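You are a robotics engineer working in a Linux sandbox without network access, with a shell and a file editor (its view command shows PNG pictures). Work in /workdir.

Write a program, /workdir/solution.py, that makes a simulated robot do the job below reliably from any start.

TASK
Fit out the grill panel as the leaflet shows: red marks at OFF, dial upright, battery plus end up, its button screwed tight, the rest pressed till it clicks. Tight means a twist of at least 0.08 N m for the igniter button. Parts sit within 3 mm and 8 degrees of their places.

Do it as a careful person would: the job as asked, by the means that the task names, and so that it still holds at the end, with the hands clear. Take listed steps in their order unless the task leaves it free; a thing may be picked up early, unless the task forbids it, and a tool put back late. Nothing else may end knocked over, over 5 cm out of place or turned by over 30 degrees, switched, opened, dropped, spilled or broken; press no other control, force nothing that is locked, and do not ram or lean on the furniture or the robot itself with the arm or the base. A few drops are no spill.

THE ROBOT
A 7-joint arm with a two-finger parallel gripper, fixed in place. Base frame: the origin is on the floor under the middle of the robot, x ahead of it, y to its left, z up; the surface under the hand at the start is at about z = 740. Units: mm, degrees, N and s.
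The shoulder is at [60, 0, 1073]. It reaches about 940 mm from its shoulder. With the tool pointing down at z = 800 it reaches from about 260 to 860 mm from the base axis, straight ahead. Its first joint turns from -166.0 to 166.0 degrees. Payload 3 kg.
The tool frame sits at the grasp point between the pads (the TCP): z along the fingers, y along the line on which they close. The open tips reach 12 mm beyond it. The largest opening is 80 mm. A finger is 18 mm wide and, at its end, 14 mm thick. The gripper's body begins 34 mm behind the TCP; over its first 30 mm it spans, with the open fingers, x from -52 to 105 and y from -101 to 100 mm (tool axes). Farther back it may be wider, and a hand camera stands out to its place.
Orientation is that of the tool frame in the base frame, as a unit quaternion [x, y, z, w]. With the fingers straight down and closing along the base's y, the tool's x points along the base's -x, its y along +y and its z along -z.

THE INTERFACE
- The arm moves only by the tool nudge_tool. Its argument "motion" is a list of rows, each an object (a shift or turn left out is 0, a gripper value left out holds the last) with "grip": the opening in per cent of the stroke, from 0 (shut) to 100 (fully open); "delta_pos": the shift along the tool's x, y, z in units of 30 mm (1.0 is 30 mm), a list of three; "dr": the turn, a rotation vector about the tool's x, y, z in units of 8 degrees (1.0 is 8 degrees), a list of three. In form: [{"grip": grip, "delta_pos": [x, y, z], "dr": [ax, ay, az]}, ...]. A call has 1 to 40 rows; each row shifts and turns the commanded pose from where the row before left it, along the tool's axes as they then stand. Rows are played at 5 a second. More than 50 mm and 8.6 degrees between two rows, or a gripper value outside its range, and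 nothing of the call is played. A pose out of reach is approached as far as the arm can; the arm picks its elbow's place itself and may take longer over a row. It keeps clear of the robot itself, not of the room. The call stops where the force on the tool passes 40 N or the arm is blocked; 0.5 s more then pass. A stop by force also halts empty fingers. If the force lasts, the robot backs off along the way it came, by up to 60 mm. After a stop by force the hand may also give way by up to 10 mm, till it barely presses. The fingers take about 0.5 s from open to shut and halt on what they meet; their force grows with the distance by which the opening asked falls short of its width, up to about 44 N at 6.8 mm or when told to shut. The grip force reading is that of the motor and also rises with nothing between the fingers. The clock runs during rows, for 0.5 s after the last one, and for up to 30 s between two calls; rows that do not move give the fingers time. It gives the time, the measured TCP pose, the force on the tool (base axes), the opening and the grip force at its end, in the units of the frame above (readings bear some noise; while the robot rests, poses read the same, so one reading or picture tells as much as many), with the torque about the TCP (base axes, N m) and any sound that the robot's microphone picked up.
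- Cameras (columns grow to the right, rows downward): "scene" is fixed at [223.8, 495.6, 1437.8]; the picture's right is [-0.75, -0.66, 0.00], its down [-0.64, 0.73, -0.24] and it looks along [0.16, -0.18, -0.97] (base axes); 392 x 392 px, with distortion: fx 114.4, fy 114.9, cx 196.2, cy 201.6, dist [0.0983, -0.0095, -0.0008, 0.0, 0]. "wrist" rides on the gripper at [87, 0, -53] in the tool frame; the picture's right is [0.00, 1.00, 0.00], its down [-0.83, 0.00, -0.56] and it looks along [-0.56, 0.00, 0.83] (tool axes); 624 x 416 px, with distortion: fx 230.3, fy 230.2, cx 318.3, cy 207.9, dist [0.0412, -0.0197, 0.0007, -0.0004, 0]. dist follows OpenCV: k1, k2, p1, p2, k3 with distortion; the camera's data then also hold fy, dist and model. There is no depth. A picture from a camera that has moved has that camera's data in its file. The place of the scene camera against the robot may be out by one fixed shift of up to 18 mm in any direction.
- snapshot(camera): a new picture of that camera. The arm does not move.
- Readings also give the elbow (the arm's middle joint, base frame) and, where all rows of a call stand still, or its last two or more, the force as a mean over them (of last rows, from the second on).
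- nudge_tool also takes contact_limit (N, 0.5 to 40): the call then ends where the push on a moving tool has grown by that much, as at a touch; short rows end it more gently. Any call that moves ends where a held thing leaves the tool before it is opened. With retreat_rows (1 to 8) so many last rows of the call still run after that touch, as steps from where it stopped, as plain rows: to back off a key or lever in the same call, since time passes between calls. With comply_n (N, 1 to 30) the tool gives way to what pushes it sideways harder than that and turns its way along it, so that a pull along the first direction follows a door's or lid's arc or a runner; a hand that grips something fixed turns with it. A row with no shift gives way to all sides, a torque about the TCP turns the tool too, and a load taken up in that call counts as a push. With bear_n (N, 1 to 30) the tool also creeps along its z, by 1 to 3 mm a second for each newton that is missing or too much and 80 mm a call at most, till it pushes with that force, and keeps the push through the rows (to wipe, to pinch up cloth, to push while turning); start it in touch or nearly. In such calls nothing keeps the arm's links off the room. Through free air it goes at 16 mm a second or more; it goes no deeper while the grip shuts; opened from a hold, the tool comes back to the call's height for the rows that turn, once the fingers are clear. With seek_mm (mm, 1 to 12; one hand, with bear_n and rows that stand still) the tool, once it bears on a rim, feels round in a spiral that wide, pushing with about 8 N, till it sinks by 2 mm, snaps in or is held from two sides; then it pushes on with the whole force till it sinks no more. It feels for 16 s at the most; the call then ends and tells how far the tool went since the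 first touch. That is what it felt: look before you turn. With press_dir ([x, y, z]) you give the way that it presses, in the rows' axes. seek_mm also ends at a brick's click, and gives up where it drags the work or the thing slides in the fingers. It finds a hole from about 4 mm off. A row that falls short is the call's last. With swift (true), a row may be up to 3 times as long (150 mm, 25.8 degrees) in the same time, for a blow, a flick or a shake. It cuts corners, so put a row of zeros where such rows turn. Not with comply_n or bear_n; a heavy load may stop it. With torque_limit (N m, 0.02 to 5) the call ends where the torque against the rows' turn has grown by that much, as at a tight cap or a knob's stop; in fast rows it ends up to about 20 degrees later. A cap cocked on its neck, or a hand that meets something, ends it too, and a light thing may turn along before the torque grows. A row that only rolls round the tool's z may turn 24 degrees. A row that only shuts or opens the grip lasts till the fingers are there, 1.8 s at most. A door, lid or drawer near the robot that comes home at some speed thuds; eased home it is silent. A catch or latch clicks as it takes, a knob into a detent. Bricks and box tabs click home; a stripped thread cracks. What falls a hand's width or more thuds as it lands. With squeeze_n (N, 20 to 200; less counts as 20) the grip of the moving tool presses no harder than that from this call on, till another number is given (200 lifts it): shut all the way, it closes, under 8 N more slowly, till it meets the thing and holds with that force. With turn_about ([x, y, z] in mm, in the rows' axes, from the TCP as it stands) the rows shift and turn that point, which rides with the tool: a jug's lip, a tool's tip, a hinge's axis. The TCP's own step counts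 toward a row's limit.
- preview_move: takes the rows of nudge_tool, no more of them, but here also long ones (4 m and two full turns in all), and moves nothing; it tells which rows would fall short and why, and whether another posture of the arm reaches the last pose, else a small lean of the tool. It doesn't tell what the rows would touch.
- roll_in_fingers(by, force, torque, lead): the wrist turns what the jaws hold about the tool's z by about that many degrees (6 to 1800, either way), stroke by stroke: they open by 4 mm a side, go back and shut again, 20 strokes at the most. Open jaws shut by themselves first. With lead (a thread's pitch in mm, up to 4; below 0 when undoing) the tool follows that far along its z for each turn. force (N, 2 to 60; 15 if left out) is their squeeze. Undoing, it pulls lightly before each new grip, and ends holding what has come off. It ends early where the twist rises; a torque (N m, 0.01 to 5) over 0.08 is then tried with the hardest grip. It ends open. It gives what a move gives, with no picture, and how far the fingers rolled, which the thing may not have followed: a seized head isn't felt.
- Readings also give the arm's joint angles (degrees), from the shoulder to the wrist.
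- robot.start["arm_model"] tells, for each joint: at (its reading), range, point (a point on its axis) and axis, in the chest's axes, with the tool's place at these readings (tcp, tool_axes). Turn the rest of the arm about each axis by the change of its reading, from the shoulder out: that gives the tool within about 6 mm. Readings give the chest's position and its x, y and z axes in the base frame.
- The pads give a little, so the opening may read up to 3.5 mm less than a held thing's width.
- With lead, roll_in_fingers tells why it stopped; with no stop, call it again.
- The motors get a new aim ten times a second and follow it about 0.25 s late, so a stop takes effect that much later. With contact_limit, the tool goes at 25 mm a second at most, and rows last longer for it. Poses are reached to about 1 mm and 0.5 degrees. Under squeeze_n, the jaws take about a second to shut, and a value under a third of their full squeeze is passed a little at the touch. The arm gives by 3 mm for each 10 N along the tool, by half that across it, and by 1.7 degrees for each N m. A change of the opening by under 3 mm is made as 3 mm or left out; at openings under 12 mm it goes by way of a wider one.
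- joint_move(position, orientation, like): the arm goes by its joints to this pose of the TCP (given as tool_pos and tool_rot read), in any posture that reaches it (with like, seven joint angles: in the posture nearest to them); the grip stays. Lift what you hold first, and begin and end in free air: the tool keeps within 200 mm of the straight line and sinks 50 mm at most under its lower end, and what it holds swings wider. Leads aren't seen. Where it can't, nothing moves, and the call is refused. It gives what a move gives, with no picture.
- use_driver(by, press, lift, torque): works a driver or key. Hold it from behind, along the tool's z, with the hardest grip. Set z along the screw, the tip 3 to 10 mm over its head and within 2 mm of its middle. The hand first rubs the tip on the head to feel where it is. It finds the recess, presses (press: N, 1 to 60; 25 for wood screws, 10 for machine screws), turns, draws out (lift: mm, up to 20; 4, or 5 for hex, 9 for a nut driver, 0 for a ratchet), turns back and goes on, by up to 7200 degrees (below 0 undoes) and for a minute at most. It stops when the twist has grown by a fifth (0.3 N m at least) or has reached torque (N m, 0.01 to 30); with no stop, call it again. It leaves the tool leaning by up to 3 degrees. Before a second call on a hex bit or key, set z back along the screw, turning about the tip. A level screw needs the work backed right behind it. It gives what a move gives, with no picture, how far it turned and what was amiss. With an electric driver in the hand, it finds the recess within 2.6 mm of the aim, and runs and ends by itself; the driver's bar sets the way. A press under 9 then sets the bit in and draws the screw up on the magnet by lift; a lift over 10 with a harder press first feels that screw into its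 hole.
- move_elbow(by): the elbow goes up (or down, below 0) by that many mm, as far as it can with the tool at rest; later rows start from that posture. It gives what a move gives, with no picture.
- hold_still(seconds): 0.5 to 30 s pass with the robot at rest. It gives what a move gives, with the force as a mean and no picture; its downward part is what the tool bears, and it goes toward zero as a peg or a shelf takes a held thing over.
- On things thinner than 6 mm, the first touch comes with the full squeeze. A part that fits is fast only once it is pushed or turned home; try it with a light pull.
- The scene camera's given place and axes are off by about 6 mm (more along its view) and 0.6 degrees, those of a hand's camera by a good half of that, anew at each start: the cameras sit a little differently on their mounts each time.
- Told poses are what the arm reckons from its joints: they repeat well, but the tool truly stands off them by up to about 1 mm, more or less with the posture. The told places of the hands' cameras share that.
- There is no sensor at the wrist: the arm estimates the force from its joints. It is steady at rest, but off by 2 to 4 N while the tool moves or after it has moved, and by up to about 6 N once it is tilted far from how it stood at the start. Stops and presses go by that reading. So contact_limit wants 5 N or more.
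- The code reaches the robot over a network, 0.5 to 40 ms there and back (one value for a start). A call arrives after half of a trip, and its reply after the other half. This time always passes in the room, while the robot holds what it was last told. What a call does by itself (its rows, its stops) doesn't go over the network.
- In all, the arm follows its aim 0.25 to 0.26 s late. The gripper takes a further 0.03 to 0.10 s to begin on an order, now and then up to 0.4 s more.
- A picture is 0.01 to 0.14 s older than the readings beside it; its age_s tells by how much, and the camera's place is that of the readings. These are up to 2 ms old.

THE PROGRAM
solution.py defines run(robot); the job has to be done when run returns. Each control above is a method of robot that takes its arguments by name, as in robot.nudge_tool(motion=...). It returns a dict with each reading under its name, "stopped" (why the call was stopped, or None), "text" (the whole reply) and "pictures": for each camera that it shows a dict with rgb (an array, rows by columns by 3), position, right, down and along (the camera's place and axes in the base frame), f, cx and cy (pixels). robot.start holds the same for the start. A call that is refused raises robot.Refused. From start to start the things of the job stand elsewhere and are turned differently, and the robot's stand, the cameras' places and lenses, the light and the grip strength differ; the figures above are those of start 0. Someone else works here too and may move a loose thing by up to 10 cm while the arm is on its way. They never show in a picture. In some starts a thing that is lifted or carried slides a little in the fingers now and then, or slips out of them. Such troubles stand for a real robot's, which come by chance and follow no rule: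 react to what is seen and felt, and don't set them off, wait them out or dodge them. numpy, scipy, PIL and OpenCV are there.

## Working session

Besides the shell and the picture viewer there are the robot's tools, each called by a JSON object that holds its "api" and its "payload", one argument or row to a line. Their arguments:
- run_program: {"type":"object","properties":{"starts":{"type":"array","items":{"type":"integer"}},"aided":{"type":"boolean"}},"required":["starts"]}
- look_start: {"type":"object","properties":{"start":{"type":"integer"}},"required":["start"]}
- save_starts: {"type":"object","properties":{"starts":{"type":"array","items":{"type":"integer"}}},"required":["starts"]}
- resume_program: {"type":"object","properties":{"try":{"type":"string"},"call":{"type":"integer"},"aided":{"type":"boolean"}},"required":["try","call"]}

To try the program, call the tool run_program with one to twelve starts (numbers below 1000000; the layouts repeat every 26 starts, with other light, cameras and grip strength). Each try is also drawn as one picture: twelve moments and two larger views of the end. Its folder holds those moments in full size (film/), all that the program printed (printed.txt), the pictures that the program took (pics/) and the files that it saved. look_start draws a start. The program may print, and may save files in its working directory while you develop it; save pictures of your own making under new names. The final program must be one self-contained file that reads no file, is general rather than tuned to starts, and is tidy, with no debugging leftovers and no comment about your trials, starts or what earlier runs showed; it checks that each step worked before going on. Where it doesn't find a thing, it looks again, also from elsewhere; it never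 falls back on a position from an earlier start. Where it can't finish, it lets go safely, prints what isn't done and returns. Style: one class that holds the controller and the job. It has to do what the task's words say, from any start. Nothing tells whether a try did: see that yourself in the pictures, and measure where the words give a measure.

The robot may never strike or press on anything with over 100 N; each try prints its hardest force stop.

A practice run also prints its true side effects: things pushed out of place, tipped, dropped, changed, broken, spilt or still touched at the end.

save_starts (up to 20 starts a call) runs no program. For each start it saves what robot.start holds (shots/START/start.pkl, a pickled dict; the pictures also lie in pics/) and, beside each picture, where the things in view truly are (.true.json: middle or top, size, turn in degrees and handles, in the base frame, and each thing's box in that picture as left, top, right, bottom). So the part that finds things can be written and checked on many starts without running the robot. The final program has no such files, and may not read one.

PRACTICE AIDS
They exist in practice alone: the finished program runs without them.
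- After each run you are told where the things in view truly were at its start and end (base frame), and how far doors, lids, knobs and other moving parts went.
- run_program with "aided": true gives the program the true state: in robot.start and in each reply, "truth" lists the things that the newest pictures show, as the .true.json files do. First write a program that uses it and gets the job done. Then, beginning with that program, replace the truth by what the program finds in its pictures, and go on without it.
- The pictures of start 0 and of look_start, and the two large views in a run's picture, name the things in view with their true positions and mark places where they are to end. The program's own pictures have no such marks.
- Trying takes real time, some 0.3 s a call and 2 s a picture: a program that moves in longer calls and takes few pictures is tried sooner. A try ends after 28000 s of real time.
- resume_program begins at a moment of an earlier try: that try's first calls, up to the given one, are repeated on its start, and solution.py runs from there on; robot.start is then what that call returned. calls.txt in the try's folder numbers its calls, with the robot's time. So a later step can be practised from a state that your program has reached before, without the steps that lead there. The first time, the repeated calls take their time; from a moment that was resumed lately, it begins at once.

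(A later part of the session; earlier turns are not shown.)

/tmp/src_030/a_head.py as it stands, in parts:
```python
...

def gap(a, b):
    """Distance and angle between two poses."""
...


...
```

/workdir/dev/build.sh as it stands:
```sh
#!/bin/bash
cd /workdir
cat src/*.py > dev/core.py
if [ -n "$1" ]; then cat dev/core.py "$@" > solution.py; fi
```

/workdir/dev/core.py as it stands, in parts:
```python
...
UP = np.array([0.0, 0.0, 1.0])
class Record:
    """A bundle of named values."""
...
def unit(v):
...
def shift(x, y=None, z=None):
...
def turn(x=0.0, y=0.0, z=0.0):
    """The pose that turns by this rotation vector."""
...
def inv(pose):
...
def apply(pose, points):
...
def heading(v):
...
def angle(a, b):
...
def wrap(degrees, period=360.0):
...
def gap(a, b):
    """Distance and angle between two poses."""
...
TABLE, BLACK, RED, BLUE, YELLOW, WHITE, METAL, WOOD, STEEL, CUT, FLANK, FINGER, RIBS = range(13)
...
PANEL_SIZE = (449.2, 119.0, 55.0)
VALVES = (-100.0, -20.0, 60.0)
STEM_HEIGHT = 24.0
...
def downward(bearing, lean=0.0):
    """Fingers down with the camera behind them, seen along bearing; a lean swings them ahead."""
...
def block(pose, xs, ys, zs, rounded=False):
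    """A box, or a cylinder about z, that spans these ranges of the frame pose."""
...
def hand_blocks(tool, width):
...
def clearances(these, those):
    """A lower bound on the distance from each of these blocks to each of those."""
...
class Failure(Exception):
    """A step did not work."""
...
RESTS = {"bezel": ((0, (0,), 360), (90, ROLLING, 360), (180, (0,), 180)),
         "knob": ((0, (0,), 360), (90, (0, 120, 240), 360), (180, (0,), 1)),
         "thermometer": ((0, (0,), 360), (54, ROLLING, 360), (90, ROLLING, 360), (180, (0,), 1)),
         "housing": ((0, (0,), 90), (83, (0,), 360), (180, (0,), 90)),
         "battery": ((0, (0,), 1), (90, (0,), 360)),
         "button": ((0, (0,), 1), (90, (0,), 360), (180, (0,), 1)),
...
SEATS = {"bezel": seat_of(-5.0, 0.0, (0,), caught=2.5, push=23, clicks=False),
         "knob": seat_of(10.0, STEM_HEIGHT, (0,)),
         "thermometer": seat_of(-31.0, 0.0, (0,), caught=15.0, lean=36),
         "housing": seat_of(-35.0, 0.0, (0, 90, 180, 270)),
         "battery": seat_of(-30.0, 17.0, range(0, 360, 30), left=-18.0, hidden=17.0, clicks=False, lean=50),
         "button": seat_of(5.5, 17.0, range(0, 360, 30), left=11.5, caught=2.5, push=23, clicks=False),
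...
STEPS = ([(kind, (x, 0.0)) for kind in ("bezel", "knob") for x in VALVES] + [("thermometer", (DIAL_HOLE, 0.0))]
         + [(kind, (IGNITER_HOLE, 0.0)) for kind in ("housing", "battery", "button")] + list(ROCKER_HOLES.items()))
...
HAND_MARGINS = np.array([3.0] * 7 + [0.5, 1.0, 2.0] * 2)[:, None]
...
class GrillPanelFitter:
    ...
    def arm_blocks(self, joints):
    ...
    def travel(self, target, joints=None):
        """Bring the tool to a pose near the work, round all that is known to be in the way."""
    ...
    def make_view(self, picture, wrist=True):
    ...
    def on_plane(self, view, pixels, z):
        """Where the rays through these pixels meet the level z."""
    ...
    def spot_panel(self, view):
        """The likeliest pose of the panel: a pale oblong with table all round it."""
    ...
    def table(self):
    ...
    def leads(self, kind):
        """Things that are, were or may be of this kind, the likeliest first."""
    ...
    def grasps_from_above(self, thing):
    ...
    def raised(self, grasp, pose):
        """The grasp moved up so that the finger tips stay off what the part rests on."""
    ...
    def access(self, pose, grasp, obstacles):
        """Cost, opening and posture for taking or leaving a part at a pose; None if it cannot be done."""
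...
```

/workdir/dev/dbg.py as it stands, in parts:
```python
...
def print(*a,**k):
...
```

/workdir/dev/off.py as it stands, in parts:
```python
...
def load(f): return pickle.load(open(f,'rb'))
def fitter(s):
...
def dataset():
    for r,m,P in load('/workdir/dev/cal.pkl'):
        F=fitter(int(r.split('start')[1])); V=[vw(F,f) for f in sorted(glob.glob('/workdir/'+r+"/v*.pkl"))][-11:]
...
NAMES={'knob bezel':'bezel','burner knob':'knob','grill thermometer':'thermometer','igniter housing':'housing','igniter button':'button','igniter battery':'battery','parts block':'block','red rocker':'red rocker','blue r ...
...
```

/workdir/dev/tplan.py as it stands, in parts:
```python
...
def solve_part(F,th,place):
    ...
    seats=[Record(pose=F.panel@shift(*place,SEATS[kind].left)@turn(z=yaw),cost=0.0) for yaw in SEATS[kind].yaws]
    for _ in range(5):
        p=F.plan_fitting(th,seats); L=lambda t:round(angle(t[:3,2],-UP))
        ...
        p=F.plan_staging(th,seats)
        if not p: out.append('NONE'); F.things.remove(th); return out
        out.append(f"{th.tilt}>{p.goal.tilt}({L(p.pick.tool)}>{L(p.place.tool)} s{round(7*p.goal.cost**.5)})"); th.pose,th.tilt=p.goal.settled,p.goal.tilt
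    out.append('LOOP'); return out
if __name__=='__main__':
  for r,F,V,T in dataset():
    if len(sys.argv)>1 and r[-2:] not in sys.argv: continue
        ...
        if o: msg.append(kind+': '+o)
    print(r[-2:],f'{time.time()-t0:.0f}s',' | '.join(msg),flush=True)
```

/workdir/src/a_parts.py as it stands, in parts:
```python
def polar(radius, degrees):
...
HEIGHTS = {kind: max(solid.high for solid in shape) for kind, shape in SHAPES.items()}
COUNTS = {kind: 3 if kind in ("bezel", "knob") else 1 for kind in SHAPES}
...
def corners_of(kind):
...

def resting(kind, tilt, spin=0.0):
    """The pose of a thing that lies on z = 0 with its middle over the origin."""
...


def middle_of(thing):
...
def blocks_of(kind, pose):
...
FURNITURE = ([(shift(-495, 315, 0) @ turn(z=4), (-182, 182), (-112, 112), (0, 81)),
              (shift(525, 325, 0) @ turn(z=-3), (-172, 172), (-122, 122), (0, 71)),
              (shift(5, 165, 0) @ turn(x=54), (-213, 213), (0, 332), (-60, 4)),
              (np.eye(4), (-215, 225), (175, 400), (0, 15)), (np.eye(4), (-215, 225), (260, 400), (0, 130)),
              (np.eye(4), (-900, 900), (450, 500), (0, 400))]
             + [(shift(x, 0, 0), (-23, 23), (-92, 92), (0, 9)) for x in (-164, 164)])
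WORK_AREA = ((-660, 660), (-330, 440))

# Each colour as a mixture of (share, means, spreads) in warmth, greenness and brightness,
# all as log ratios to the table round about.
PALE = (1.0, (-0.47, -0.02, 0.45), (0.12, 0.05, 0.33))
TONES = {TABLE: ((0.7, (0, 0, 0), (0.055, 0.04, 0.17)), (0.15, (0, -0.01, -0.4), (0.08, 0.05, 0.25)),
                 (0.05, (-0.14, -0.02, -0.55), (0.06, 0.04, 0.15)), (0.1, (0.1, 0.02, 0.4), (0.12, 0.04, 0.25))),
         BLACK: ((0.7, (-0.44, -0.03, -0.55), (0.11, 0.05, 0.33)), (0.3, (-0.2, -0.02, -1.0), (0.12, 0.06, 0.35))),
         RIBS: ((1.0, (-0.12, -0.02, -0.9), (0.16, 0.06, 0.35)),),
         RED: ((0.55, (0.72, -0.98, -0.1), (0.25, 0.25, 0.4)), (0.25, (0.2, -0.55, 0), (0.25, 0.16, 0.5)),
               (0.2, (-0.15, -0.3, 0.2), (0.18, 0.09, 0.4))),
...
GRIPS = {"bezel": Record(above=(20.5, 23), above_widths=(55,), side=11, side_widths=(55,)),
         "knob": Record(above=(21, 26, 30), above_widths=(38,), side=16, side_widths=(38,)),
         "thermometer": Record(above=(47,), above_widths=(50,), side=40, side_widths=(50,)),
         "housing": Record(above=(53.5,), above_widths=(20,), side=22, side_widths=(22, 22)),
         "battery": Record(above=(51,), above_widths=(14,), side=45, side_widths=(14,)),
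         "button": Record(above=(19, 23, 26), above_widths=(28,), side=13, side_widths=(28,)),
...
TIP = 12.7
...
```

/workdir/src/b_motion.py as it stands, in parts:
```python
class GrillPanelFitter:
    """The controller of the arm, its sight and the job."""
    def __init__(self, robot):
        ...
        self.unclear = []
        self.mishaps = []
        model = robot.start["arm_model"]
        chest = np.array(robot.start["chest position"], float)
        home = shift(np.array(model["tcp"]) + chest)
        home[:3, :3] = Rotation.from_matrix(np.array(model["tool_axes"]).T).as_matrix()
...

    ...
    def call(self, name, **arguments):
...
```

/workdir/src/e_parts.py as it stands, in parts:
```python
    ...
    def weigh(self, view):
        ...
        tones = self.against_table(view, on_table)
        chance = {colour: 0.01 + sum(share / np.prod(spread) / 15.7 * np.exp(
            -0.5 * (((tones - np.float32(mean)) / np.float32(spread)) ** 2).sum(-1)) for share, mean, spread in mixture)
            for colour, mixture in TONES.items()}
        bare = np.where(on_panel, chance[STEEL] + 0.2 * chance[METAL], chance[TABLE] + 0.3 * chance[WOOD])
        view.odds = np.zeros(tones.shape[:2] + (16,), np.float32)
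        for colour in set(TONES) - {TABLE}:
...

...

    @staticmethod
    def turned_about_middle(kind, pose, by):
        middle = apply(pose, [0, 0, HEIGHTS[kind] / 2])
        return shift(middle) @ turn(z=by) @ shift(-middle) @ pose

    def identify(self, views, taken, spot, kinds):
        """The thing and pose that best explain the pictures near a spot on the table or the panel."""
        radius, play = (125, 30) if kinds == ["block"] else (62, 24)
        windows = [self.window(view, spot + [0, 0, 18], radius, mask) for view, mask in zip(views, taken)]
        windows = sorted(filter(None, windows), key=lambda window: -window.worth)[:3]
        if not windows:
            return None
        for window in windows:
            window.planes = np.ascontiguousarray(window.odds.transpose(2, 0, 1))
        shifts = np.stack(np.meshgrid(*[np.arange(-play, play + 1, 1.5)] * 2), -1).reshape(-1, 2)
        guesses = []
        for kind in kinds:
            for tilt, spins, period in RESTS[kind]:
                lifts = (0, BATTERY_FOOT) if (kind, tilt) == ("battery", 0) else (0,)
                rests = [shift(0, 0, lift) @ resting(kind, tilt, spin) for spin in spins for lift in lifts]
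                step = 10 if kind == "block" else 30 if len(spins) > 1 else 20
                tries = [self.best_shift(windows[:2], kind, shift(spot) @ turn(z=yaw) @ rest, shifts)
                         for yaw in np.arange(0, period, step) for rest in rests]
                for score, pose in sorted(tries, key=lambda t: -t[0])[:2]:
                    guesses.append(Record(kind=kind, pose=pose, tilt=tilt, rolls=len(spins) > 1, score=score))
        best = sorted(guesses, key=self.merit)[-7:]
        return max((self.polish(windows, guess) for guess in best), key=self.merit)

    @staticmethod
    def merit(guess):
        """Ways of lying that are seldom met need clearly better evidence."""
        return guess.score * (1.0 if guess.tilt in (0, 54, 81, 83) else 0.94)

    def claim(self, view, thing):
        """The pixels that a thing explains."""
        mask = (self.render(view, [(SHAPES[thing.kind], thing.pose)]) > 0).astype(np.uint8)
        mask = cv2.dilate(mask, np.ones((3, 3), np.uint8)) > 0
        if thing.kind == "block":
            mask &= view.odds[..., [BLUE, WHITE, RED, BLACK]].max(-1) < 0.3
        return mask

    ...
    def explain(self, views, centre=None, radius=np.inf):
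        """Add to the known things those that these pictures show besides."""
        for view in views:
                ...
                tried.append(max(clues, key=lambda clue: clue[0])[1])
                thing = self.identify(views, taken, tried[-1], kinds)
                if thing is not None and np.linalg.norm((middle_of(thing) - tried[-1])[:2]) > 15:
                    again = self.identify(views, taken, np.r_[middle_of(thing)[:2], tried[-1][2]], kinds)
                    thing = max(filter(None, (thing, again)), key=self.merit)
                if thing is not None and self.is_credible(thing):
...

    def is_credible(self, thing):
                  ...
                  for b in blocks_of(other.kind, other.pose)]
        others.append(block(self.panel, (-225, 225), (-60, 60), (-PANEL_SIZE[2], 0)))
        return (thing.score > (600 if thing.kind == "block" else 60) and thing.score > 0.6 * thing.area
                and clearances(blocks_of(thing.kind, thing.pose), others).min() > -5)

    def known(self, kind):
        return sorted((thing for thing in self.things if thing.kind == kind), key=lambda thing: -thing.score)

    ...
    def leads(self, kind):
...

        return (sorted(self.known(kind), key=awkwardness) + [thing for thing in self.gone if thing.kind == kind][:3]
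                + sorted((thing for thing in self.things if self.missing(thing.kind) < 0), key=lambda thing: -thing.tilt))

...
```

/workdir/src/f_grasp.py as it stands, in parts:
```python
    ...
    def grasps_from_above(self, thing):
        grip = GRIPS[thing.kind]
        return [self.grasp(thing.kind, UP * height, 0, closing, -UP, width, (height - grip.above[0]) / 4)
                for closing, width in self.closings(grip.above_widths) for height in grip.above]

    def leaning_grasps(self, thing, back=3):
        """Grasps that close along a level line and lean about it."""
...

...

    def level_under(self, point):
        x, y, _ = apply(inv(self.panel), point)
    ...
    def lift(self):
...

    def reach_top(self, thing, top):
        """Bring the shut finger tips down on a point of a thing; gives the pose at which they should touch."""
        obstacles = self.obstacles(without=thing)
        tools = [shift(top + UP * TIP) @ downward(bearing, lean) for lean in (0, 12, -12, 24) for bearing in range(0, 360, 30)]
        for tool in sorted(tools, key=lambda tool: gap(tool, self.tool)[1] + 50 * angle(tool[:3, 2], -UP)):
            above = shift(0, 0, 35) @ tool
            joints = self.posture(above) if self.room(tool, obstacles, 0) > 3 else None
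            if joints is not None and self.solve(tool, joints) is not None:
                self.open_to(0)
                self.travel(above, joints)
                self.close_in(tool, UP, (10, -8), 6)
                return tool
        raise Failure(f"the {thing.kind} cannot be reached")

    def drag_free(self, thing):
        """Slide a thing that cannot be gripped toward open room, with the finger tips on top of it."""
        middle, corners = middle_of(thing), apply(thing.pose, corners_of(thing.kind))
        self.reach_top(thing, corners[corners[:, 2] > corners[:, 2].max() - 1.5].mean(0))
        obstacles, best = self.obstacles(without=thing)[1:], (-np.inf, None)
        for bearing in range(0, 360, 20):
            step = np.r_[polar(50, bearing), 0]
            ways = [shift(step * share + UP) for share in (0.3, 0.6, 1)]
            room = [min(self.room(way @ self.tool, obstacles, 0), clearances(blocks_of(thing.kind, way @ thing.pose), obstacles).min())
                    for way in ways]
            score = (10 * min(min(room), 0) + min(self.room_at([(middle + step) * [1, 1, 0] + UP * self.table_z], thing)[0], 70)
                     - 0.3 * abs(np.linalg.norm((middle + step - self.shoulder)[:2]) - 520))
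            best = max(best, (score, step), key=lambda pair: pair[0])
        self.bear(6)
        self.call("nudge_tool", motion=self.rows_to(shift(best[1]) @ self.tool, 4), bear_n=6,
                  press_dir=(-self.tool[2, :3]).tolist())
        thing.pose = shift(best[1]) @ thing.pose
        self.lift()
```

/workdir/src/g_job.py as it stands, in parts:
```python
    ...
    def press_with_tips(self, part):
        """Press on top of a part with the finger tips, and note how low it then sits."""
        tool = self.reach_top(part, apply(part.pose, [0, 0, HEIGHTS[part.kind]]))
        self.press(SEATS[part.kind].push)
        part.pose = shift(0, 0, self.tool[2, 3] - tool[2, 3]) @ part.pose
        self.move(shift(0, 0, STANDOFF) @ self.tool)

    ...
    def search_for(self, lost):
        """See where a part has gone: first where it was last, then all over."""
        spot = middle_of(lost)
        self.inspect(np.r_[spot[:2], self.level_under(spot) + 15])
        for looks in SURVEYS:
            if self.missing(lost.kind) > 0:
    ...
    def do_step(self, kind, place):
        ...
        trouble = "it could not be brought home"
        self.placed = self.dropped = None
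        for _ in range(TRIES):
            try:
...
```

```bash
cd /workdir && python3 - <<'E'
import re
def sub(f,a,b):
    s=open('src/'+f).read(); assert s.count(a)==1,(f,a,s.count(a)); open('src/'+f,'w').write(s.replace(a,b))
# --- ghosts
sub('a_parts.py','TONES = {TABLE:','MIRRORED_SKY = ((1.0, (-0.72, -0.11, 0.0), (0.13, 0.06, 0.3)),)\nTONES = {TABLE:')
sub('e_parts.py','''        chance = {colour: 0.01 + sum(share / np.prod(spread) / 15.7 * np.exp(
            -0.5 * (((tones - np.float32(mean)) / np.float32(spread)) ** 2).sum(-1)) for share, mean, spread in mixture)
            for colour, mixture in TONES.items()}
        bare = np.where(on_panel, chance[STEEL] + 0.2 * chance[METAL], chance[TABLE] + 0.3 * chance[WOOD])
''','''
        def density(mixture):
            return 0.01 + sum(share / np.prod(spread) / 15.7
                              * np.exp(-0.5 * (((tones - np.float32(mean)) / np.float32(spread)) ** 2).sum(-1))
                              for share, mean, spread in mixture)

        chance = {colour: density(mixture) for colour, mixture in TONES.items()}
        bare = np.where(on_panel, chance[STEEL] + 0.2 * chance[METAL] + 0.5 * density(MIRRORED_SKY),
                        chance[TABLE] + 0.3 * chance[WOOD])
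''')
sub('e_parts.py','''                thing = self.identify(views, taken, tried[-1], kinds)
                if thing is not None and np.linalg.norm((middle_of(thing) - tried[-1])[:2]) > 15:
                    again = self.identify(views, taken, np.r_[middle_of(thing)[:2], tried[-1][2]], kinds)
''','''                likely = [kind for kind in kinds if tried[-1][2] < self.panel[2, 3] or kind in self.strays and self.missing(kind) > 0]
                thing = self.identify(views, taken, tried[-1], likely) if likely else None
                if thing is not None and np.linalg.norm((middle_of(thing) - tried[-1])[:2]) > 15:
                    again = self.identify(views, taken, np.r_[middle_of(thing)[:2], tried[-1][2]], likely)
''')
sub('e_parts.py','''        """Add to the known things those that these pictures show besides."""''','''        """Add to the known things those that these pictures show besides; on the panel, only what was dropped."""''')
sub('e_parts.py','''        others.append(block(self.panel, (-225, 225), (-60, 60), (-PANEL_SIZE[2], 0)))
        return (thing.score > (600 if thing.kind == "block" else 60) and thing.score > 0.6 * thing.area
                and clearances(blocks_of(thing.kind, thing.pose), others).min() > -5)
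''','''        others.append(block(self.panel, (-225, 225), (-60, 60), (-PANEL_SIZE[2], 0)))
        foot = block(shift(*middle_of(thing)[:2], self.table_z + 12), (-1, 1), (-1, 1), (-1, 1))
        return (thing.score > (600 if thing.kind == "block" else 60) and thing.score > 0.6 * thing.area
                and clearances(blocks_of(thing.kind, thing.pose), others).min() > -5
                and clearances([foot], self.furniture[:len(FURNITURE)]).min() > 0)
''')
sub('e_parts.py','''        return (sorted(self.known(kind), key=awkwardness) + [thing for thing in self.gone if thing.kind == kind][:3]
''','''        wanted = COUNTS[kind] - sum(part.kind == kind for part in self.fitted)
        return (sorted(self.known(kind)[:wanted], key=awkwardness) + [thing for thing in self.gone if thing.kind == kind][:3]
''')
sub('b_motion.py','        self.mishaps = []\n','        self.mishaps = []\n        self.strays = set()\n        self.dragged_from = []\n')
sub('g_job.py','''        spot = middle_of(lost)
''','''        spot = middle_of(lost)
        self.strays.add(lost.kind)
''')
# --- grasps
s=open('src/f_grasp.py').read()
a=s.index('    @staticmethod\n    def grasp('); b=s.index('    @staticmethod\n    def closings')
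s=s[:a]+'''    @staticmethod
    def grasp(centre, back, closing, approach, width, span, cost=0.0):
        """A hold on a part, in its frame: the pads close on centre, with the TCP so far back from it.

        They meet the part at this width, and have to pass its span on their way there.
        """
        pose = shift(centre - back * approach)
        pose[:3, :3] = np.c_[np.cross(closing, approach), closing, approach]
        return Record(pose=pose, centre=centre, width=width, span=span, cost=cost)

'''+s[b:]
s=s.replace('''        return [self.grasp(thing.kind, UP * height, 0, closing, -UP, width, (height - grip.above[0]) / 4)
''','''        return [self.grasp(UP * height, 0, closing, -UP, width, span_of(thing.kind, closing), (height - grip.above[0]) / 4)
''')
a=s.index('    def leaning_grasps'); b=s.index('    def level_under')
s=s[:a]+'''    @staticmethod
    def leaning(thing, closing, lean):
        """The way in for fingers that close along this line and lean about it, in the thing's frame."""
        up = thing.pose[2, :3]
        return turn(*closing * lean)[:3, :3] @ -unit(up - closing * (up @ closing))

    def leaning_grasps(self, thing, back=3, roll=0):
        """Grasps that close along a level line and lean about it; roll tips that line about the part's axis."""
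        grip = GRIPS[thing.kind]
        if thing.tilt % 180:
            level = turn(z=roll)[:3, :3] @ unit(np.cross(UP, thing.pose[2, :3]))
            across = int(abs(level[1]) > abs(level[0])) % len(grip.side_widths)
            if len(grip.side_widths) > 1:
                level = np.eye(3)[across]
            closings, leans = [(level * sign, grip.side_widths[across]) for sign in (1, -1)], range(-57, 58, 3)
        else:
            closings, leans = self.closings(grip.side_widths), (0, -12, 12, -23, 23, -32, 32, -40, 40, -47, 47)
        return [self.grasp(UP * grip.side, back, closing, self.leaning(thing, closing, lean), width, span_of(thing.kind, closing))
                for closing, width in closings for lean in leans]

    def makeshift_grasps(self, thing):
        """Grasps that only serve to move a part that is hemmed in or far out.

        They take it with the very tips, aslant or end to end, and the thermometer by its stem or its faces.
        """
        kind, up, height = thing.kind, thing.pose[2, :3], HEIGHTS[thing.kind]
        rolls = (0, 12, -12, 22, -22) if thing.tilt % 180 and len(GRIPS[kind].side_widths) == 1 else (0,)
        grasps = [grasp for back in (9, 15) for roll in rolls for grasp in self.leaning_grasps(thing, back, roll)[::1 + 2 * (roll != 0)]
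                  if angle((thing.pose @ grasp.pose)[:3, 2], -UP) < 35]
        leans = (0, 10, -10, 20, -20, 30, -30, 40, -40)
        if kind == "thermometer" and thing.tilt == 90:
            ways = [(closing, self.leaning(thing, closing, lean)) for closing in (UP, -UP) for lean in leans]
            grasps += [self.grasp(UP * 39.4 - 19 * way, 0, closing, way, 13.5, 13.5) for closing, way in ways]
        elif kind == "thermometer" and thing.tilt == 180:
            grasps += [self.grasp(UP * 24, 7, closing, self.leaning(thing, closing, lean), 8, 8)
                       for closing, _ in self.closings((8,)) for lean in leans]
        elif kind != "thermometer" and thing.tilt % 180:
            grasps += [self.grasp(UP * height / 2, back, closing, self.leaning(thing, closing, lean), height, span_of(kind, closing))
                       for closing in (unit(UP - up * up[2]) * sign for sign in (1, -1)) for back in (3, 9, 15) for lean in leans]
        return grasps

'''+s[b:]
a=s.index('    def reach_top')
s=s[:a]+'''    def reach_top(self, thing, top):
        """Bring the shut finger tips down on a point of a thing; gives the pose at which they should touch."""
        obstacles = self.obstacles(without=thing)
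        tools = [shift(top + UP * abs(polar(8, lean)[1])) @ downward(bearing, lean) @ shift(0, 0, -TIP)
                 for lean in (0, 12, -12, 24, 36) for bearing in range(0, 360, 30)]
        for tool in sorted(tools, key=lambda tool: gap(tool, self.tool)[1] + 50 * angle(tool[:3, 2], -UP)):
            above = shift(0, 0, 35) @ tool
            joints = self.posture(above) if self.room(tool, obstacles, 0) > 3 else None
            if joints is not None and self.solve(tool, joints) is not None:
                self.open_to(0)
                self.travel(above, joints)
                self.close_in(tool, UP, (10, -8), 6)
                return tool
        raise Failure(f"the {thing.kind} cannot be reached")

    def way_out(self, thing):
        """The best level step that slides a thing toward open room within easy reach, and not back again."""
        obstacles, foot = self.obstacles(without=thing)[1:], np.r_[middle_of(thing)[:2], self.table_z]
        best = (-np.inf, None)
        for step in (np.r_[polar(length, bearing), 0] for length in (40, 75) for bearing in range(0, 360, 15)):
            x, y, _ = apply(inv(self.table), foot + step)
            if not (SAFE_AREA[0][0] < x < SAFE_AREA[0][1] and SAFE_AREA[1][0] < y < SAFE_AREA[1][1]):
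                continue
            room = min(min(self.room(way @ self.tool, obstacles, 0), clearances(blocks_of(thing.kind, way @ thing.pose), obstacles).min())
                       for way in (shift(step * share + UP) for share in (0.25, 0.5, 0.75, 1)))
            score = (10 * min(room, 0) + min(self.room_at([foot + step], thing)[0], 70)
                     - 0.5 * max(abs(np.linalg.norm((foot + step - self.shoulder)[:2]) - 520) - 150, 0)
                     - 60 * sum(np.linalg.norm(foot + step - spot) < 30 for spot in self.dragged_from))
            if score > best[0] and self.solve(shift(step) @ self.tool, self.joints) is not None:
                best = (score, step)
        self.dragged_from.append(foot)
        return best[1]

    def drag_free(self, thing):
        """Slide a thing that cannot be gripped to a better place, with the finger tips on top of it."""
        if len(self.dragged_from) > 5:
            raise Failure(f"the {thing.kind} cannot be gripped")
        corners = apply(thing.pose, corners_of(thing.kind))
        self.reach_top(thing, corners[corners[:, 2] > corners[:, 2].max() - 1.5].mean(0))
        step = self.way_out(thing)
        if step is not None:
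            self.bear(6)
            self.call("nudge_tool", motion=self.rows_to(shift(step) @ self.tool, 4), bear_n=6,
                      press_dir=(-self.tool[2, :3]).tolist())
            thing.pose = shift(step) @ thing.pose
        self.lift()
'''
open('src/f_grasp.py','w').write(s)
sub('a_parts.py','def resting(kind','def span_of(kind, direction):\n    return np.ptp(corners_of(kind) @ direction)\n\n\ndef resting(kind')
sub('a_parts.py','WORK_AREA = ((-660, 660), (-330, 440))\n','WORK_AREA = ((-660, 660), (-330, 440))\nSAFE_AREA = ((-580, 580), (-265, 330))\n')
sub('g_job.py','        self.placed = self.dropped = None\n','        self.placed, self.dropped, self.dragged_from = None, None, []\n')
E
dev/build.sh
cat > dev/worlds.py <<'E'
exec(open('/workdir/dev/off.py').read())
W={}
for s in range(26):
    st=load(f'/workdir/shots/{s}/start.pkl'); F=GrillPanelFitter(Record(start=st)); v=F.make_view(st['pictures']['scene'],False)
    j=json.load(open(f'/workdir/shots/{s}/pics/000_scene.true.json')); T=j['things'] if isinstance(j,dict) else j
    key=[k for k in T[0] if 'box' in k][0]
    d=np.median([F.on_plane(v,[[(t[key][0]+t[key][2])/2,(t[key][1]+t[key][3])/2]],t['centre'][2])[0]-t['centre'] for t in T if t.get(key)],0)
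    _,P=F.spot_panel(v); P=shift(-d)@P
    j=json.load(open(f'/workdir/shots/{s}/pics/000_wrist.true.json')); T2=j['things'] if isinstance(j,dict) else j
    T={(t['name'],tuple(t['centre'])):t for t in T+T2}
    W[s]=(P,list(T.values()))
    L=np.array([apply(inv(P),t['centre'])[:2] for t in T.values()])
    print(s,P[:2,3].round(),round(heading(P[:3,0])),len(T),L.min(0).round(),L.max(0).round(),'rmax',round(max(np.hypot(t['centre'][0]-60,t['centre'][1]) for t in T.values())),[t['name'] for t in T.values() if t['name'] not in NAMES] or '')
pickle.dump(W,open('/workdir/dev/worlds.pkl','wb'))
E
OMP_NUM_THREADS=1 python3 dev/worlds.py
```

```text
0 [452. 502.] -45 11 [-425. -173.] [469. 101.] rmax 841 
1 [ 969. -172.] -115 13 [-294. -700.] [ 493. -159.] rmax 750 
2 [505. 497.] -45 12 [-342. -237.] [431.  94.] rmax 818 
3 [458. 449.] -45 12 [-448. -191.] [413. 104.] rmax 791 
4 [-38. 459.] -45 12 [-49. 175.] [791. 517.] rmax 836 
5 [397. 498.] -45 13 [-469. -152.] [438. 174.] rmax 869 
6 [571.  -8.] -90 12 [-458. -251.] [489. 111.] rmax 726 
7 [568. -71.] -92 12 [-485. -227.] [483. 131.] rmax 765 
8 [561. 400.] -45 12 [-401. -229.] [439. 115.] rmax 860 
9 [452. 451.] -45 12 [-473. -200.] [367. 139.] rmax 776 
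10 [452. 504.] -45 12 [-453. -202.] [405. 138.] rmax 846 
11 [599.  36.] -90 12 [-422. -193.] [429. 149.] rmax 755 
12 [453. 449.] -45 12 [-473. -163.] [459. 184.] rmax 822 
13 [ 500. -451.] -135 12 [-467. -193.] [429. 149.] rmax 833 
14 [503. 398.] -45 13 [-444. -175.] [457. 264.] rmax 859 ['leaflet']
15 [ 607. -108.] -90 12 [-363. -251.] [418. 175.] rmax 832 
16 [534.  38.] -90 13 [-346. -219.] [455. 160.] rmax 713 
17 [566.  73.] -90 13 [-463. -239.] [459. 101.] rmax 723 
18 [ 216. -411.] -105 11 [-957.  -74.] [-112.  447.] rmax 719 
19 [399. 501.] -45 12 [-355. -255.] [418. 158.] rmax 844 
20 [ 549. -345.] -135 12 [-429. -192.] [358. 137.] rmax 822 
21 [455. 371.] -50 13 [-471.  -90.] [422. 317.] rmax 860 ['leaflet']
22 [450. 449.] -45 12 [-457. -224.] [418. 107.] rmax 754 
23 [568. -74.] -90 14 [-390. -229.] [486. 263.] rmax 774 ['leaflet']
24 [498. 497.] -45 12 [-497. -232.] [384.  99.] rmax 834 
25 [503. 498.] -45 12 [-371. -220.] [448. 137.] rmax 850 
```

```bash
cd /workdir && cat > dev/cover.py <<'E'
exec(open('/workdir/dev/tplan.py').read().split("if __name__")[0])
W=load('/workdir/dev/worlds.pkl')
for r,m,P in load('/workdir/dev/cal.pkl'): s=int(r.split('start')[1])%26; W[s]=(P,W[s][1])
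def put(F,kind,tilt,xy,yaw,spin=0,lift=0):
    return Record(kind=kind,tilt=tilt,pose=shift(*xy,F.table_z+lift)@turn(z=yaw)@resting(kind,tilt,spin),score=1000,rolls=False)
def make(s,rng):
    F=fitter(s); P,T=W[s]; F.panel=shift(0,0,795-P[2,3])@P; F.reply=dict(grip_width=80); F.table_z=740.
    F.furniture=([block(F.table@pose,*ranges) for pose,*ranges in FURNITURE]+[block(F.panel,(-225,225),(-60,60),(-PANEL_SIZE[2],0))]+[block(F.panel,(x-4,x+4),(-4,4),(0,STEM_HEIGHT),True) for x in VALVES])
    for t in T:
        k=NAMES.get(t['name'])
        if not k or k=='battery': continue
        tilt=min((r[0] for r in RESTS[k]),key=lambda x:abs(x-t['tilt']))
        F.things.append(put(F,k,tilt,t['centre'][:2],rng.uniform(0,360) if k=='thermometer' and tilt else t['yaw']))
        if k=='block': F.things.append(put(F,'battery',0,apply(F.things[-1].pose,[40,0,0])[:2],0,lift=20))
    return F
def seats_for(F,kind,place): return [Record(pose=F.panel@shift(*place,SEATS[kind].left)@turn(z=yaw),cost=0.0) for yaw in SEATS[kind].yaws]
def skip(F,th,place):
    F.things.remove(th); F.fitted.append(Record(kind=th.kind,pose=F.panel@shift(*place,SEATS[th.kind].home)))
def desc(F,th): return f"{th.kind}{th.tilt} p={apply(inv(F.table),middle_of(th))[:2].round()} r={np.linalg.norm((middle_of(th)-F.shoulder)[:2]):.0f} room={clearances(blocks_of(th.kind,th.pose),F.obstacles(without=th)[1:]).min():.0f}"
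def case(seed,mode):
    rng=np.random.default_rng(seed); s=seed%26; F=make(s,rng); n=rng.integers(len(STEPS))
    for kind,place in STEPS[:n]:
        L=F.leads(kind)
        if L: skip(F,L[0],place)
    kind,place=STEPS[n]; L=F.leads(kind)
    if not L: return None
    th=L[0]; F.things.remove(th)
    for _ in range(200):
        xy=middle_of(th)[:2]+polar(rng.uniform(30,100),rng.uniform(0,360)); tilt,spin=th.tilt,0
        if mode=='drop':
            tilt,spins,_=RESTS[kind][rng.integers(len(RESTS[kind]))]; spin=spins[0]
            if (kind,tilt)==('thermometer',0): continue
            if rng.random()<.5: xy=apply(F.panel,[place[0],0,0])[:2]+polar(rng.uniform(60,200),rng.uniform(0,360))
        elif kind=='battery': tilt=90
        new=put(F,kind,tilt,xy,rng.uniform(0,360),spin)
        if clearances(blocks_of(kind,new.pose),F.obstacles()[1:]).min()>3 and apply(inv(F.table),[*xy,0])[1]>-290: break
    F.things.append(new); return F,new,place
if __name__=='__main__':
  if sys.argv[1]=='nominal':
    for s in map(int,sys.argv[2:]):
        F=make(s%26,np.random.default_rng(s)); msg=[]; t0=time.time()
        for kind,place in STEPS:
            L=F.leads(kind)
            if not L: continue
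            d=desc(F,L[0]); o=' '.join(solve_part(F,L[0],place)).strip()
            if 'NONE' in o or 'LOOP' in o: msg.append(d+': '+o)
        print(s,f'{time.time()-t0:.0f}s',' | '.join(msg),flush=True)
  else:
    bad=0; seeds=range(int(sys.argv[2]),int(sys.argv[3])); t0=time.time()
    for seed in seeds:
        c=case(seed,sys.argv[1])
        if not c: continue
        F,th,place=c; d=desc(F,th); o=' '.join(solve_part(F,th,place))
        if 'NONE' in o or 'LOOP' in o: bad+=1; print(seed,d,o,flush=True)
    print('bad',bad,'of',len(seeds),f'{time.time()-t0:.0f}s')
E
export OMP_NUM_THREADS=1; (timeout 560 python3 dev/cover.py nominal $(seq 0 12) 41 67 93 > /tmp/n1.txt 2>&1 &) ; timeout 560 python3 dev/cover.py nominal $(seq 13 25) 44 47 70 > /tmp/n2.txt 2>&1; sleep 5; cat /tmp/n1.txt /tmp/n2.txt | tr '\n' ';'
```

```text
0 43s bezel0 p=[-240.  101.] r=799 room=16: NONE;1 44s ;2 26s bezel0 p=[-248.   94.] r=812 room=13: NONE;3 30s ;4 56s housing83 p=[ 116. -104.] r=537 room=1: NONE;5 53s ;6 29s ;7 25s ;8 20s ;9 28s ;10 38s ;11 22s ;12 25s ;41 33s thermometer90 p=[311. 180.] r=832 room=5: NONE;67 32s thermometer90 p=[311. 180.] r=832 room=10: NONE;13 41s ;14 30s ;15 59s thermometer90 p=[311. 180.] r=832 room=10: NONE;16 47s ;17 35s ;18 37s ;19 47s ;20 43s ;21 29s ;22 20s ;23 23s ;24 14s ;25 18s knob0 p=[-241.  137.] r=850 room=21: NONE;44 16s ;47 23s ;70 20s ;
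```

```bash
cd /workdir && cat > /tmp/w.py <<'E'
exec(open('/workdir/dev/cover.py').read().split("if __name__=='__main__':\n  if sys")[0])
from collections import Counter
def reasons(F,th,grasps):
    obs=F.obstacles(without=th); C=Counter()
    for g in grasps:
        g=F.raised(g,th.pose); tool=th.pose@g.pose
        c=clearances(hand_blocks(tool,g.width),obs)-HAND_MARGINS; i,j=np.unravel_index(c.argmin(),c.shape)
        J=F.posture(tool)
        if c.min()<0: C['hit' if J is not None else 'hit+far']+=1; continue
        if J is None: C['far']+=1; continue
        if F.access(th.pose,g,obs): C['ok']+=1; continue
        C['arm' if clearances(F.arm_blocks(J),obs).min()<8 else 'lift' if any(F.solve(n,J) is None for n in (tool@shift(0,0,-50),shift(0,0,35)@tool)) else 'open/back']+=1
    return dict(C)
if __name__=='__main__':
  for s,kind in ((0,'bezel'),(2,'bezel'),(25,'knob'),(15,'thermometer'),(41,'thermometer')):
    F=make(s%26,np.random.default_rng(s)); th=F.leads(kind)[:COUNTS[kind]][-1]
    print(desc(F,th),reasons(F,th,F.grasps_from_above(th)),reasons(F,th,F.leaning_grasps(th)),reasons(F,th,F.makeshift_grasps(th)))
  F=fitter(0)
  for lean in (0,5,10,15,20,30,40):
    out=[]
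    for b,l in ((0,lean),(180,-lean)):
      out.append(max(r for r in range(700,1000,4) if r==700 or F.posture(shift(60+r,0,795)@downward(b,l)) is not None))
    print(lean,out)
  print(F.arm.limits.T, F.arm.points)
E
OMP_NUM_THREADS=1 python3 /tmp/w.py
```

```text
bezel0 p=[-240.  101.] r=799 room=16 {'hit+far': 34, 'far': 14} {'hit+far': 149, 'hit': 95, 'far': 20} {'hit+far': 160, 'hit': 114, 'far': 62}
bezel0 p=[-248.   94.] r=812 room=13 {'far': 20, 'hit+far': 28} {'hit+far': 150, 'far': 30, 'hit': 84} {'far': 87, 'hit': 102, 'hit+far': 147}
knob0 p=[-241.  137.] r=850 room=21 {'hit+far': 53, 'far': 19} {'hit+far': 200, 'hit': 52, 'far': 12} {'hit+far': 242, 'far': 44, 'hit': 50}
thermometer90 p=[311. 180.] r=832 room=10 {'hit+far': 24} {'hit+far': 78} {'hit+far': 169, 'hit': 53}
thermometer90 p=[311. 180.] r=832 room=5 {'hit+far': 22, 'hit': 2} {'hit': 34, 'hit+far': 44} {'hit': 84, 'hit+far': 138}
0 [796, 796]
5 [812, 812]
10 [832, 832]
15 [848, 848]
20 [860, 860]
30 [880, 880]
40 [896, 896]
[[-164.  -99. -164.    6. -164.  -33. -209.]
 [ 164.   99.  164.  174.  164.  179.  119.]] [[  60.     0.  1073.1]
 [  60.     0.  1073.1]
 [ -42.2  -23.8 1371.2]
 [  33.2   -4.5 1398.6]
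 [ 374.9   80.8 1224.6]
 [ 374.9   80.8 1224.6]
 [ 460.5  101.9 1117.8]]
```

```bash
cd /workdir && cat > /tmp/w2.py <<'E'
exec(open('/tmp/w.py').read().split("if __name__=='__main__':\n  for s")[0])
def names(F,th): return ['table','boxL','boxR','leaf','leafbase','leafback','wall','footL','footR','panel','st','st','st']+[t.kind for t in F.things+F.fitted if t is not th for _ in blocks_of(t.kind,t.pose)]
def best(F,th,grasps,n=4):
    obs=F.obstacles(without=th); N=names(F,th); out=[]
    for g in grasps:
        g=F.raised(g,th.pose); tool=th.pose@g.pose
        c=clearances(hand_blocks(tool,g.width),obs)-HAND_MARGINS; i,j=np.unravel_index(c.argmin(),c.shape)
        if c.min()>-25 and F.posture(tool) is not None: out.append((round(float(c.min()),1),HB[i],N[j],'lean',round(angle(tool[:3,2],-UP)),'x',round(heading(tool[:3,0]*[1,1,0])-heading(F.panel[:3,0]))%360,'z',round(tool[2,3]-740)))
    for o in sorted(out)[::-1][:n]: print('   ',*o)
if __name__=='__main__':
 for s,kind in ((0,'bezel'),(2,'bezel'),(25,'knob'),(15,'thermometer'),(41,'thermometer')):
    F=make(s%26,np.random.default_rng(s)); th=F.leads(kind)[:COUNTS[kind]][-1]
    for k,place in STEPS[:[k for k,_ in STEPS].index(kind)+COUNTS[kind]-1]: skip(F,F.leads(k)[0],place)
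    print(desc(F,th),'robot',apply(inv(F.table),F.shoulder).round()); best(F,th,F.grasps_from_above(th)+F.leaning_grasps(th)+F.makeshift_grasps(th))
E
OMP_NUM_THREADS=1 python3 /tmp/w2.py
```

```text
bezel0 p=[-240.  101.] r=799 room=16 robot [  77. -632.  333.]
    -1.7 bump panel lean 12 x 136 z 26
    -1.7 bump panel lean 12 x 121 z 26
    -1.7 bump panel lean 12 x 106 z 26
    -1.7 bump panel lean 12 x 91 z 26
bezel0 p=[-248.   94.] r=812 room=13 robot [  37. -666.  333.]
    -1.7 bump panel lean 12 x 125 z 26
    -1.7 bump panel lean 12 x 110 z 26
    -4.4 body panel lean 12 x 95 z 26
    -5.2 body panel lean 12 x 260 z 26
knob0 p=[-241.  137.] r=850 room=21 robot [  39. -666.  333.]
    -0.2 cam panel lean 32 x 266 z 29
    -0.4 cam panel lean 32 x 266 z 24
    -0.5 cam panel lean 23 x 266 z 30
    -0.7 cam panel lean 32 x 266 z 19
thermometer90 p=[311. 180.] r=832 room=10 robot [-101. -542.  333.]
    -7.2 tip block lean 13 x 338 z 40
    -7.9 tip block lean 12 x 340 z 40
    -8.1 tip block lean 13 x 161 z 40
    -8.1 mid block lean 19 x 336 z 39
thermometer90 p=[311. 180.] r=832 room=5 robot [-101. -542.  333.]
    -3.4 tip block lean 6 x 254 z 40
    -3.4 tip block lean 6 x 74 z 40
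    -4.1 tip block lean 9 x 254 z 40
    -4.1 tip block lean 9 x 74 z 40
```

{"api": "look_start", "payload": {
  "start": 25
}}

```text
time: 0.0
tool_pos: [74.8, 451.1, 1013.1]
tool_rot: [-0.001, 1.0, 0.0, 0.001]
force: [0.0, 0.0, 0.0]
ft_torque: [0.0, 0.0, 0.0]
grip_width: 80.0
grip_force: 0.0
joint angles: [65.2, -13.2, 22.7, 141.4, 6.4, 51.0, 83.2]
elbow: [32.0, 15.0, 1398.2]
chest position: [-0.1, -0.1, 1073.0]
chest axes: [[1.0, -0.0002, 0.0], [0.0002, 1.0, 0.0], [0.0, 0.0, 1.0]]
pictures: runs/032_start25/pics/000_scene.png, runs/032_start25/pics/000_wrist.png
```

View /workdir/runs/032_start25/pics/000_scene.png

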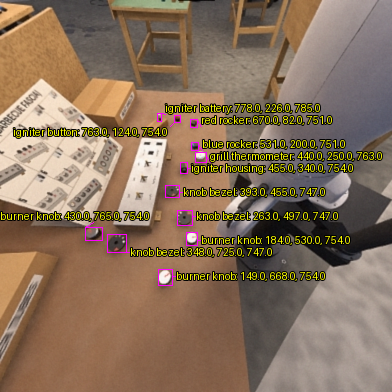

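```bash
cd /workdir && python3 - <<'E'
def sub(f,a,b):
    s=open('src/'+f).read(); assert s.count(a)==1,(f,a,s.count(a)); open('src/'+f,'w').write(s.replace(a,b))
sub('f_grasp.py','self.closings(grip.side_widths), (0, -12, 12, -23, 23, -32, 32, -40, 40, -47, 47)','self.closings(grip.side_widths), both_ways(4, 8, 12, 17, 22, 27, 32, 40, 47)')
sub('f_grasp.py','rolls = (0, 12, -12, 22, -22) if','rolls = both_ways(12, 22) if')
sub('f_grasp.py','leans = (0, 10, -10, 20, -20, 30, -30, 40, -40)','leans = both_ways(6, 12, 20, 30, 40)')
sub('a_head.py','def gap(a, b):','def both_ways(*sizes):\n    return (0,) + tuple(sign * size for size in sizes for sign in (1, -1))\n\n\ndef gap(a, b):')
E
dev/build.sh; cat > /tmp/w3.py <<'E'
exec(open('/tmp/w2.py').read().split("if __name__=='__main__':\n for s")[0])
F=ck('/workdir/runs/031_start67/step6.ck'); F.things.pop(); th=F.known('thermometer')[0]
print(desc(F,th),reasons(F,th,F.leaning_grasps(th)),reasons(F,th,F.makeshift_grasps(th))); best(F,th,F.leaning_grasps(th)+F.makeshift_grasps(th),6)
t0=time.time(); print(solve_part(F,th,STEPS[6][1]),time.time()-t0)
E
export OMP_NUM_THREADS=1; (timeout 560 python3 dev/cover.py nominal 0 2 25 > /tmp/n1.txt 2>&1 &) ;python3 /tmp/w3.py; sleep 100; cat /tmp/n1.txt
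```

```text
thermometer90 p=[312. 179.] r=832 room=8 {'hit+far': 64, 'hit': 14} {'hit+far': 167, 'far': 23, 'hit': 26, 'ok': 10}
    7.7 cam block lean 24 x 268 z 38
    5.7 cam block lean 27 x 268 z 38
    5.4 body leaf lean 21 x 268 z 39
    3.9 cam block lean 30 x 268 z 38
    2.8 body leaf lean 18 x 268 z 39
    2.7 cam block lean 24 x 268 z 33
['90>90(24>24 s0)', '90>54(12>24 s0)', 'fit24>30'] 7.853607892990112
0 30s 
2 20s bezel0 p=[-248.   94.] r=812 room=13: NONE
25 19s 
```

```bash
cd /workdir && python3 - <<'E'
def sub(f,a,b):
    s=open('src/'+f).read(); assert s.count(a)==1,(f,a,s.count(a)); open('src/'+f,'w').write(s.replace(a,b))
sub('f_grasp.py','''        grasps = [grasp for back in (9, 15) for roll in rolls for grasp''','''        backs = (8, 12) if kind in ("bezel", "battery") else (9, 15)
        grasps = [grasp for back in backs for roll in rolls for grasp''')
sub('f_grasp.py','for back in (3, 9, 15) for lean in leans]','for back in (3, *backs) for lean in leans]')
s=open('src/f_grasp.py').read()
a=s.index('    def reach_top')
s=s[:a]+'''    def plan_touch(self, thing, tops):
        """A pose and posture that put the shut finger tips on one of these points of a thing."""
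        obstacles = self.obstacles(without=thing)
        tools = [shift(top + UP * abs(polar(8, lean)[1])) @ downward(bearing, lean) @ shift(0, 0, -TIP)
                 for top in tops for lean in both_ways(4, 8, 12, 18, 26, 36) for bearing in range(0, 360, 15)]
        for tool in sorted(tools, key=lambda tool: gap(tool, self.tool)[1] + 100 * angle(tool[:3, 2], -UP)
                           + 100 * np.linalg.norm(apply(tool, [0, 0, TIP]) - tops[0])):
            joints = self.posture(shift(0, 0, -3) @ tool) if self.room(tool, obstacles, 0) > 3 else None
            if joints is not None and self.room(tool, obstacles, 0, joints) > 3:
                return Record(tool=tool, joints=joints)
        raise Failure(f"the {thing.kind} cannot be reached")

    def touch(self, plan):
        above = shift(0, 0, 35) @ plan.tool
        self.open_to(0)
        self.travel(above, self.solve(above, plan.joints))
        self.close_in(plan.tool, UP, (10, -8), 6)

    def plan_drag(self, thing):
        """Where to bear on a thing, and the step that slides it toward open room within easy reach."""
        corners = apply(thing.pose, corners_of(thing.kind))
        top = corners[corners[:, 2] > corners[:, 2].max() - 1.5].mean(0)
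        inward = unit((self.shoulder - top) * [1, 1, 0])
        plan = self.plan_touch(thing, [top] + [top + 9 * inward] * (thing.kind in ("bezel", "knob") and thing.tilt != 90))
        obstacles, foot = self.obstacles(without=thing)[1:], np.r_[middle_of(thing)[:2], self.table_z]
        best = -np.inf
        for step in (np.r_[polar(length, bearing), 0] for length in (40, 75) for bearing in range(0, 360, 15)):
            if any(not low < at < high for at, (low, high) in zip(apply(inv(self.table), foot + step), SAFE_AREA)):
                continue
            room = min(min(self.room(way @ plan.tool, obstacles, 0), clearances(blocks_of(thing.kind, way @ thing.pose), obstacles).min())
                       for way in (shift(step * share + UP) for share in (0.25, 0.5, 0.75, 1)))
            score = (10 * min(room, 0) + min(self.room_at([foot + step], thing)[0], 70)
                     - 0.5 * max(abs(np.linalg.norm((foot + step - self.shoulder)[:2]) - 520) - 150, 0)
                     - 60 * sum(np.linalg.norm(foot + step - spot) < 30 for spot in self.dragged_from))
            if score > best and room > -6 and self.solve(shift(step) @ plan.tool, plan.joints) is not None:
                best, plan.step = score, step
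        if best == -np.inf or len(self.dragged_from) > 5:
            raise Failure(f"the {thing.kind} can be neither gripped nor slid free")
        self.dragged_from.append(foot)
        return plan

    def drag_free(self, thing):
        """Slide a thing that cannot be gripped to a better place, with the finger tips on top of it."""
        plan = self.plan_drag(thing)
        self.touch(plan)
        self.bear(6)
        self.call("nudge_tool", motion=self.rows_to(shift(plan.step) @ self.tool, 4), bear_n=6,
                  press_dir=(-self.tool[2, :3]).tolist())
        thing.pose = shift(plan.step) @ thing.pose
        self.lift()
'''
open('src/f_grasp.py','w').write(s)
sub('g_job.py','''        tool = self.reach_top(part, apply(part.pose, [0, 0, HEIGHTS[part.kind]]))
        self.press(SEATS[part.kind].push)
        part.pose = shift(0, 0, self.tool[2, 3] - tool[2, 3]) @ part.pose
''','''        plan = self.plan_touch(part, [apply(part.pose, [0, 0, HEIGHTS[part.kind]])])
        self.touch(plan)
        self.press(SEATS[part.kind].push)
        part.pose = shift(0, 0, self.tool[2, 3] - plan.tool[2, 3]) @ part.pose
''')
s=open('dev/tplan.py').read()
s=s.replace("        if not p: out.append('NONE'); F.things.remove(th); return out\n","""        if not p:
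            try: p=F.plan_drag(th)
            except Failure as e: out.append('NONE '+str(e)[-12:]); F.things.remove(th); return out
            out.append(f'DRAG{L(p.tool)}'); th.pose=shift(p.step)@th.pose; continue
""").replace("for _ in range(5):","F.dragged_from=[]\n    for _ in range(9):")
open('dev/tplan.py','w').write(s)
s=open('dev/cover.py').read()
s=s.replace("F.reply=dict(grip_width=80); F.table_z=740.","F.table_z=740.").replace("if 'NONE' in o or 'LOOP' in o: msg","if 'NONE' in o or 'LOOP' in o or 'DRAG' in o: msg")
s=s.replace("if 'NONE' in o or 'LOOP' in o: bad+=1;","drags+='DRAG' in o\n        if 'NONE' in o or 'LOOP' in o: bad+=1;").replace("bad=0;","bad=drags=0;").replace("print('bad',bad","print('drags',drags,'bad',bad")
s=s.replace("def put(F","""for s,(P,T) in W.items():
    if abs(abs(wrap(heading(P[:3,0]),90))-45)<3: P[:2,3]=(P[:2,3]/50).round()*50
def put(F""")
open('dev/cover.py','w').write(s)
E
dev/build.sh; export OMP_NUM_THREADS=1; (timeout 560 python3 dev/cover.py nominal 0 2 25 15 41 93 5 14 19 10 24 > /tmp/n1.txt 2>&1 &) ; timeout 560 python3 dev/cover.py move 0 100; cat /tmp/n1.txt
```

```text
13 red rocker81 p=[466. 157.] r=917 room=29 NONE t be reached
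15 battery90 p=[386. 179.] r=870 room=18 DRAG26 DRAG12 DRAG18 NONE t be reached
64 thermometer0 p=[291. 258.] r=887 room=33 NONE t be reached
drags 3 bad 3 of 100 275s
0 30s 
2 26s bezel0 p=[-243.   95.] r=812 room=12: DRAG4 fit0>0
25 23s 
15 56s thermometer90 p=[311. 180.] r=832 room=10: DRAG12 90>90(17>17 s0) 90>54(21>15 s0) fit39>15
41 56s thermometer90 p=[311. 180.] r=832 room=5: DRAG8 DRAG12 90>90(12>12 s0) 90>54(15>21 s0) fit39>15
93 55s thermometer90 p=[311. 180.] r=832 room=9: DRAG8 90>90(24>24 s0) 90>54(18>18 s0) fit39>15
```

```bash
cd /workdir && export OMP_NUM_THREADS=1; (timeout 570 python3 dev/cover.py drop 1000 1070 > /tmp/n1.txt 2>&1 &) ; timeout 570 python3 dev/cover.py drop 2000 2070; sleep 3; cat /tmp/n1.txt
```

```text
2009 red rocker180 p=[250. -72.] r=530 room=8 DRAG0 DRAG0 DRAG0 DRAG0 DRAG0 DRAG0 NONE or slid free
1013 bezel180 p=[-125.  120.] r=803 room=5 DRAG4 DRAG0 DRAG0 DRAG0 DRAG0 DRAG0 NONE or slid free
5 40s 
14 36s 
19 59s 
10 97s 
24 38s 
```

```bash
cd /workdir && pkill -f cover.py; cat > /tmp/w4.py <<'E'
exec(open('/tmp/w2.py').read().split("if __name__=='__main__':\n for s")[0])
for kind in sys.argv[1:]:
  kind=kind.replace('_',' ')
  for tilt,spins,_ in RESTS[kind]:
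    if tilt==0: continue
    F=make(7,np.random.default_rng(0)); F.things=[]; n=[k for k,_ in STEPS].index(kind)
    for k,place in STEPS[:n]: F.fitted.append(Record(kind=k,pose=F.panel@shift(*place,SEATS[k].home)))
    th=put(F,kind,tilt,apply(F.table,[250,-170,0])[:2],20,spins[0]); F.things.append(th); t0=time.time()
    print(kind,tilt,solve_part(F,th,STEPS[n][1]),round(time.time()-t0),flush=True)
E
export OMP_NUM_THREADS=1; (timeout 500 python3 /tmp/w4.py bezel knob thermometer battery > /tmp/n3.txt 2>&1 &) ; timeout 500 python3 /tmp/w4.py housing button red_rocker; sleep 20; cat /tmp/n3.txt
```

```text
housing 83 ['83>0(27>52 s4)', ''] 3
housing 180 ['180>83(40>49 s8)', '83>0(27>52 s4)', ''] 7
button 90 ['90>0(30>48 s12)', ''] 3
button 180 ['180>90(47>31 s12)', '90>0(30>48 s12)', ''] 7
red rocker 81 ['81>0(27>50 s4)', ''] 1
red rocker 82 ['82>0(45>33 s4)', ''] 2
red rocker 180 ['DRAG0', 'DRAG0', 'DRAG0', 'DRAG0', 'DRAG0', 'DRAG0', 'NONE or slid free'] 61
bezel 90 ['90>0(57>29 s4)', ''] 2
```

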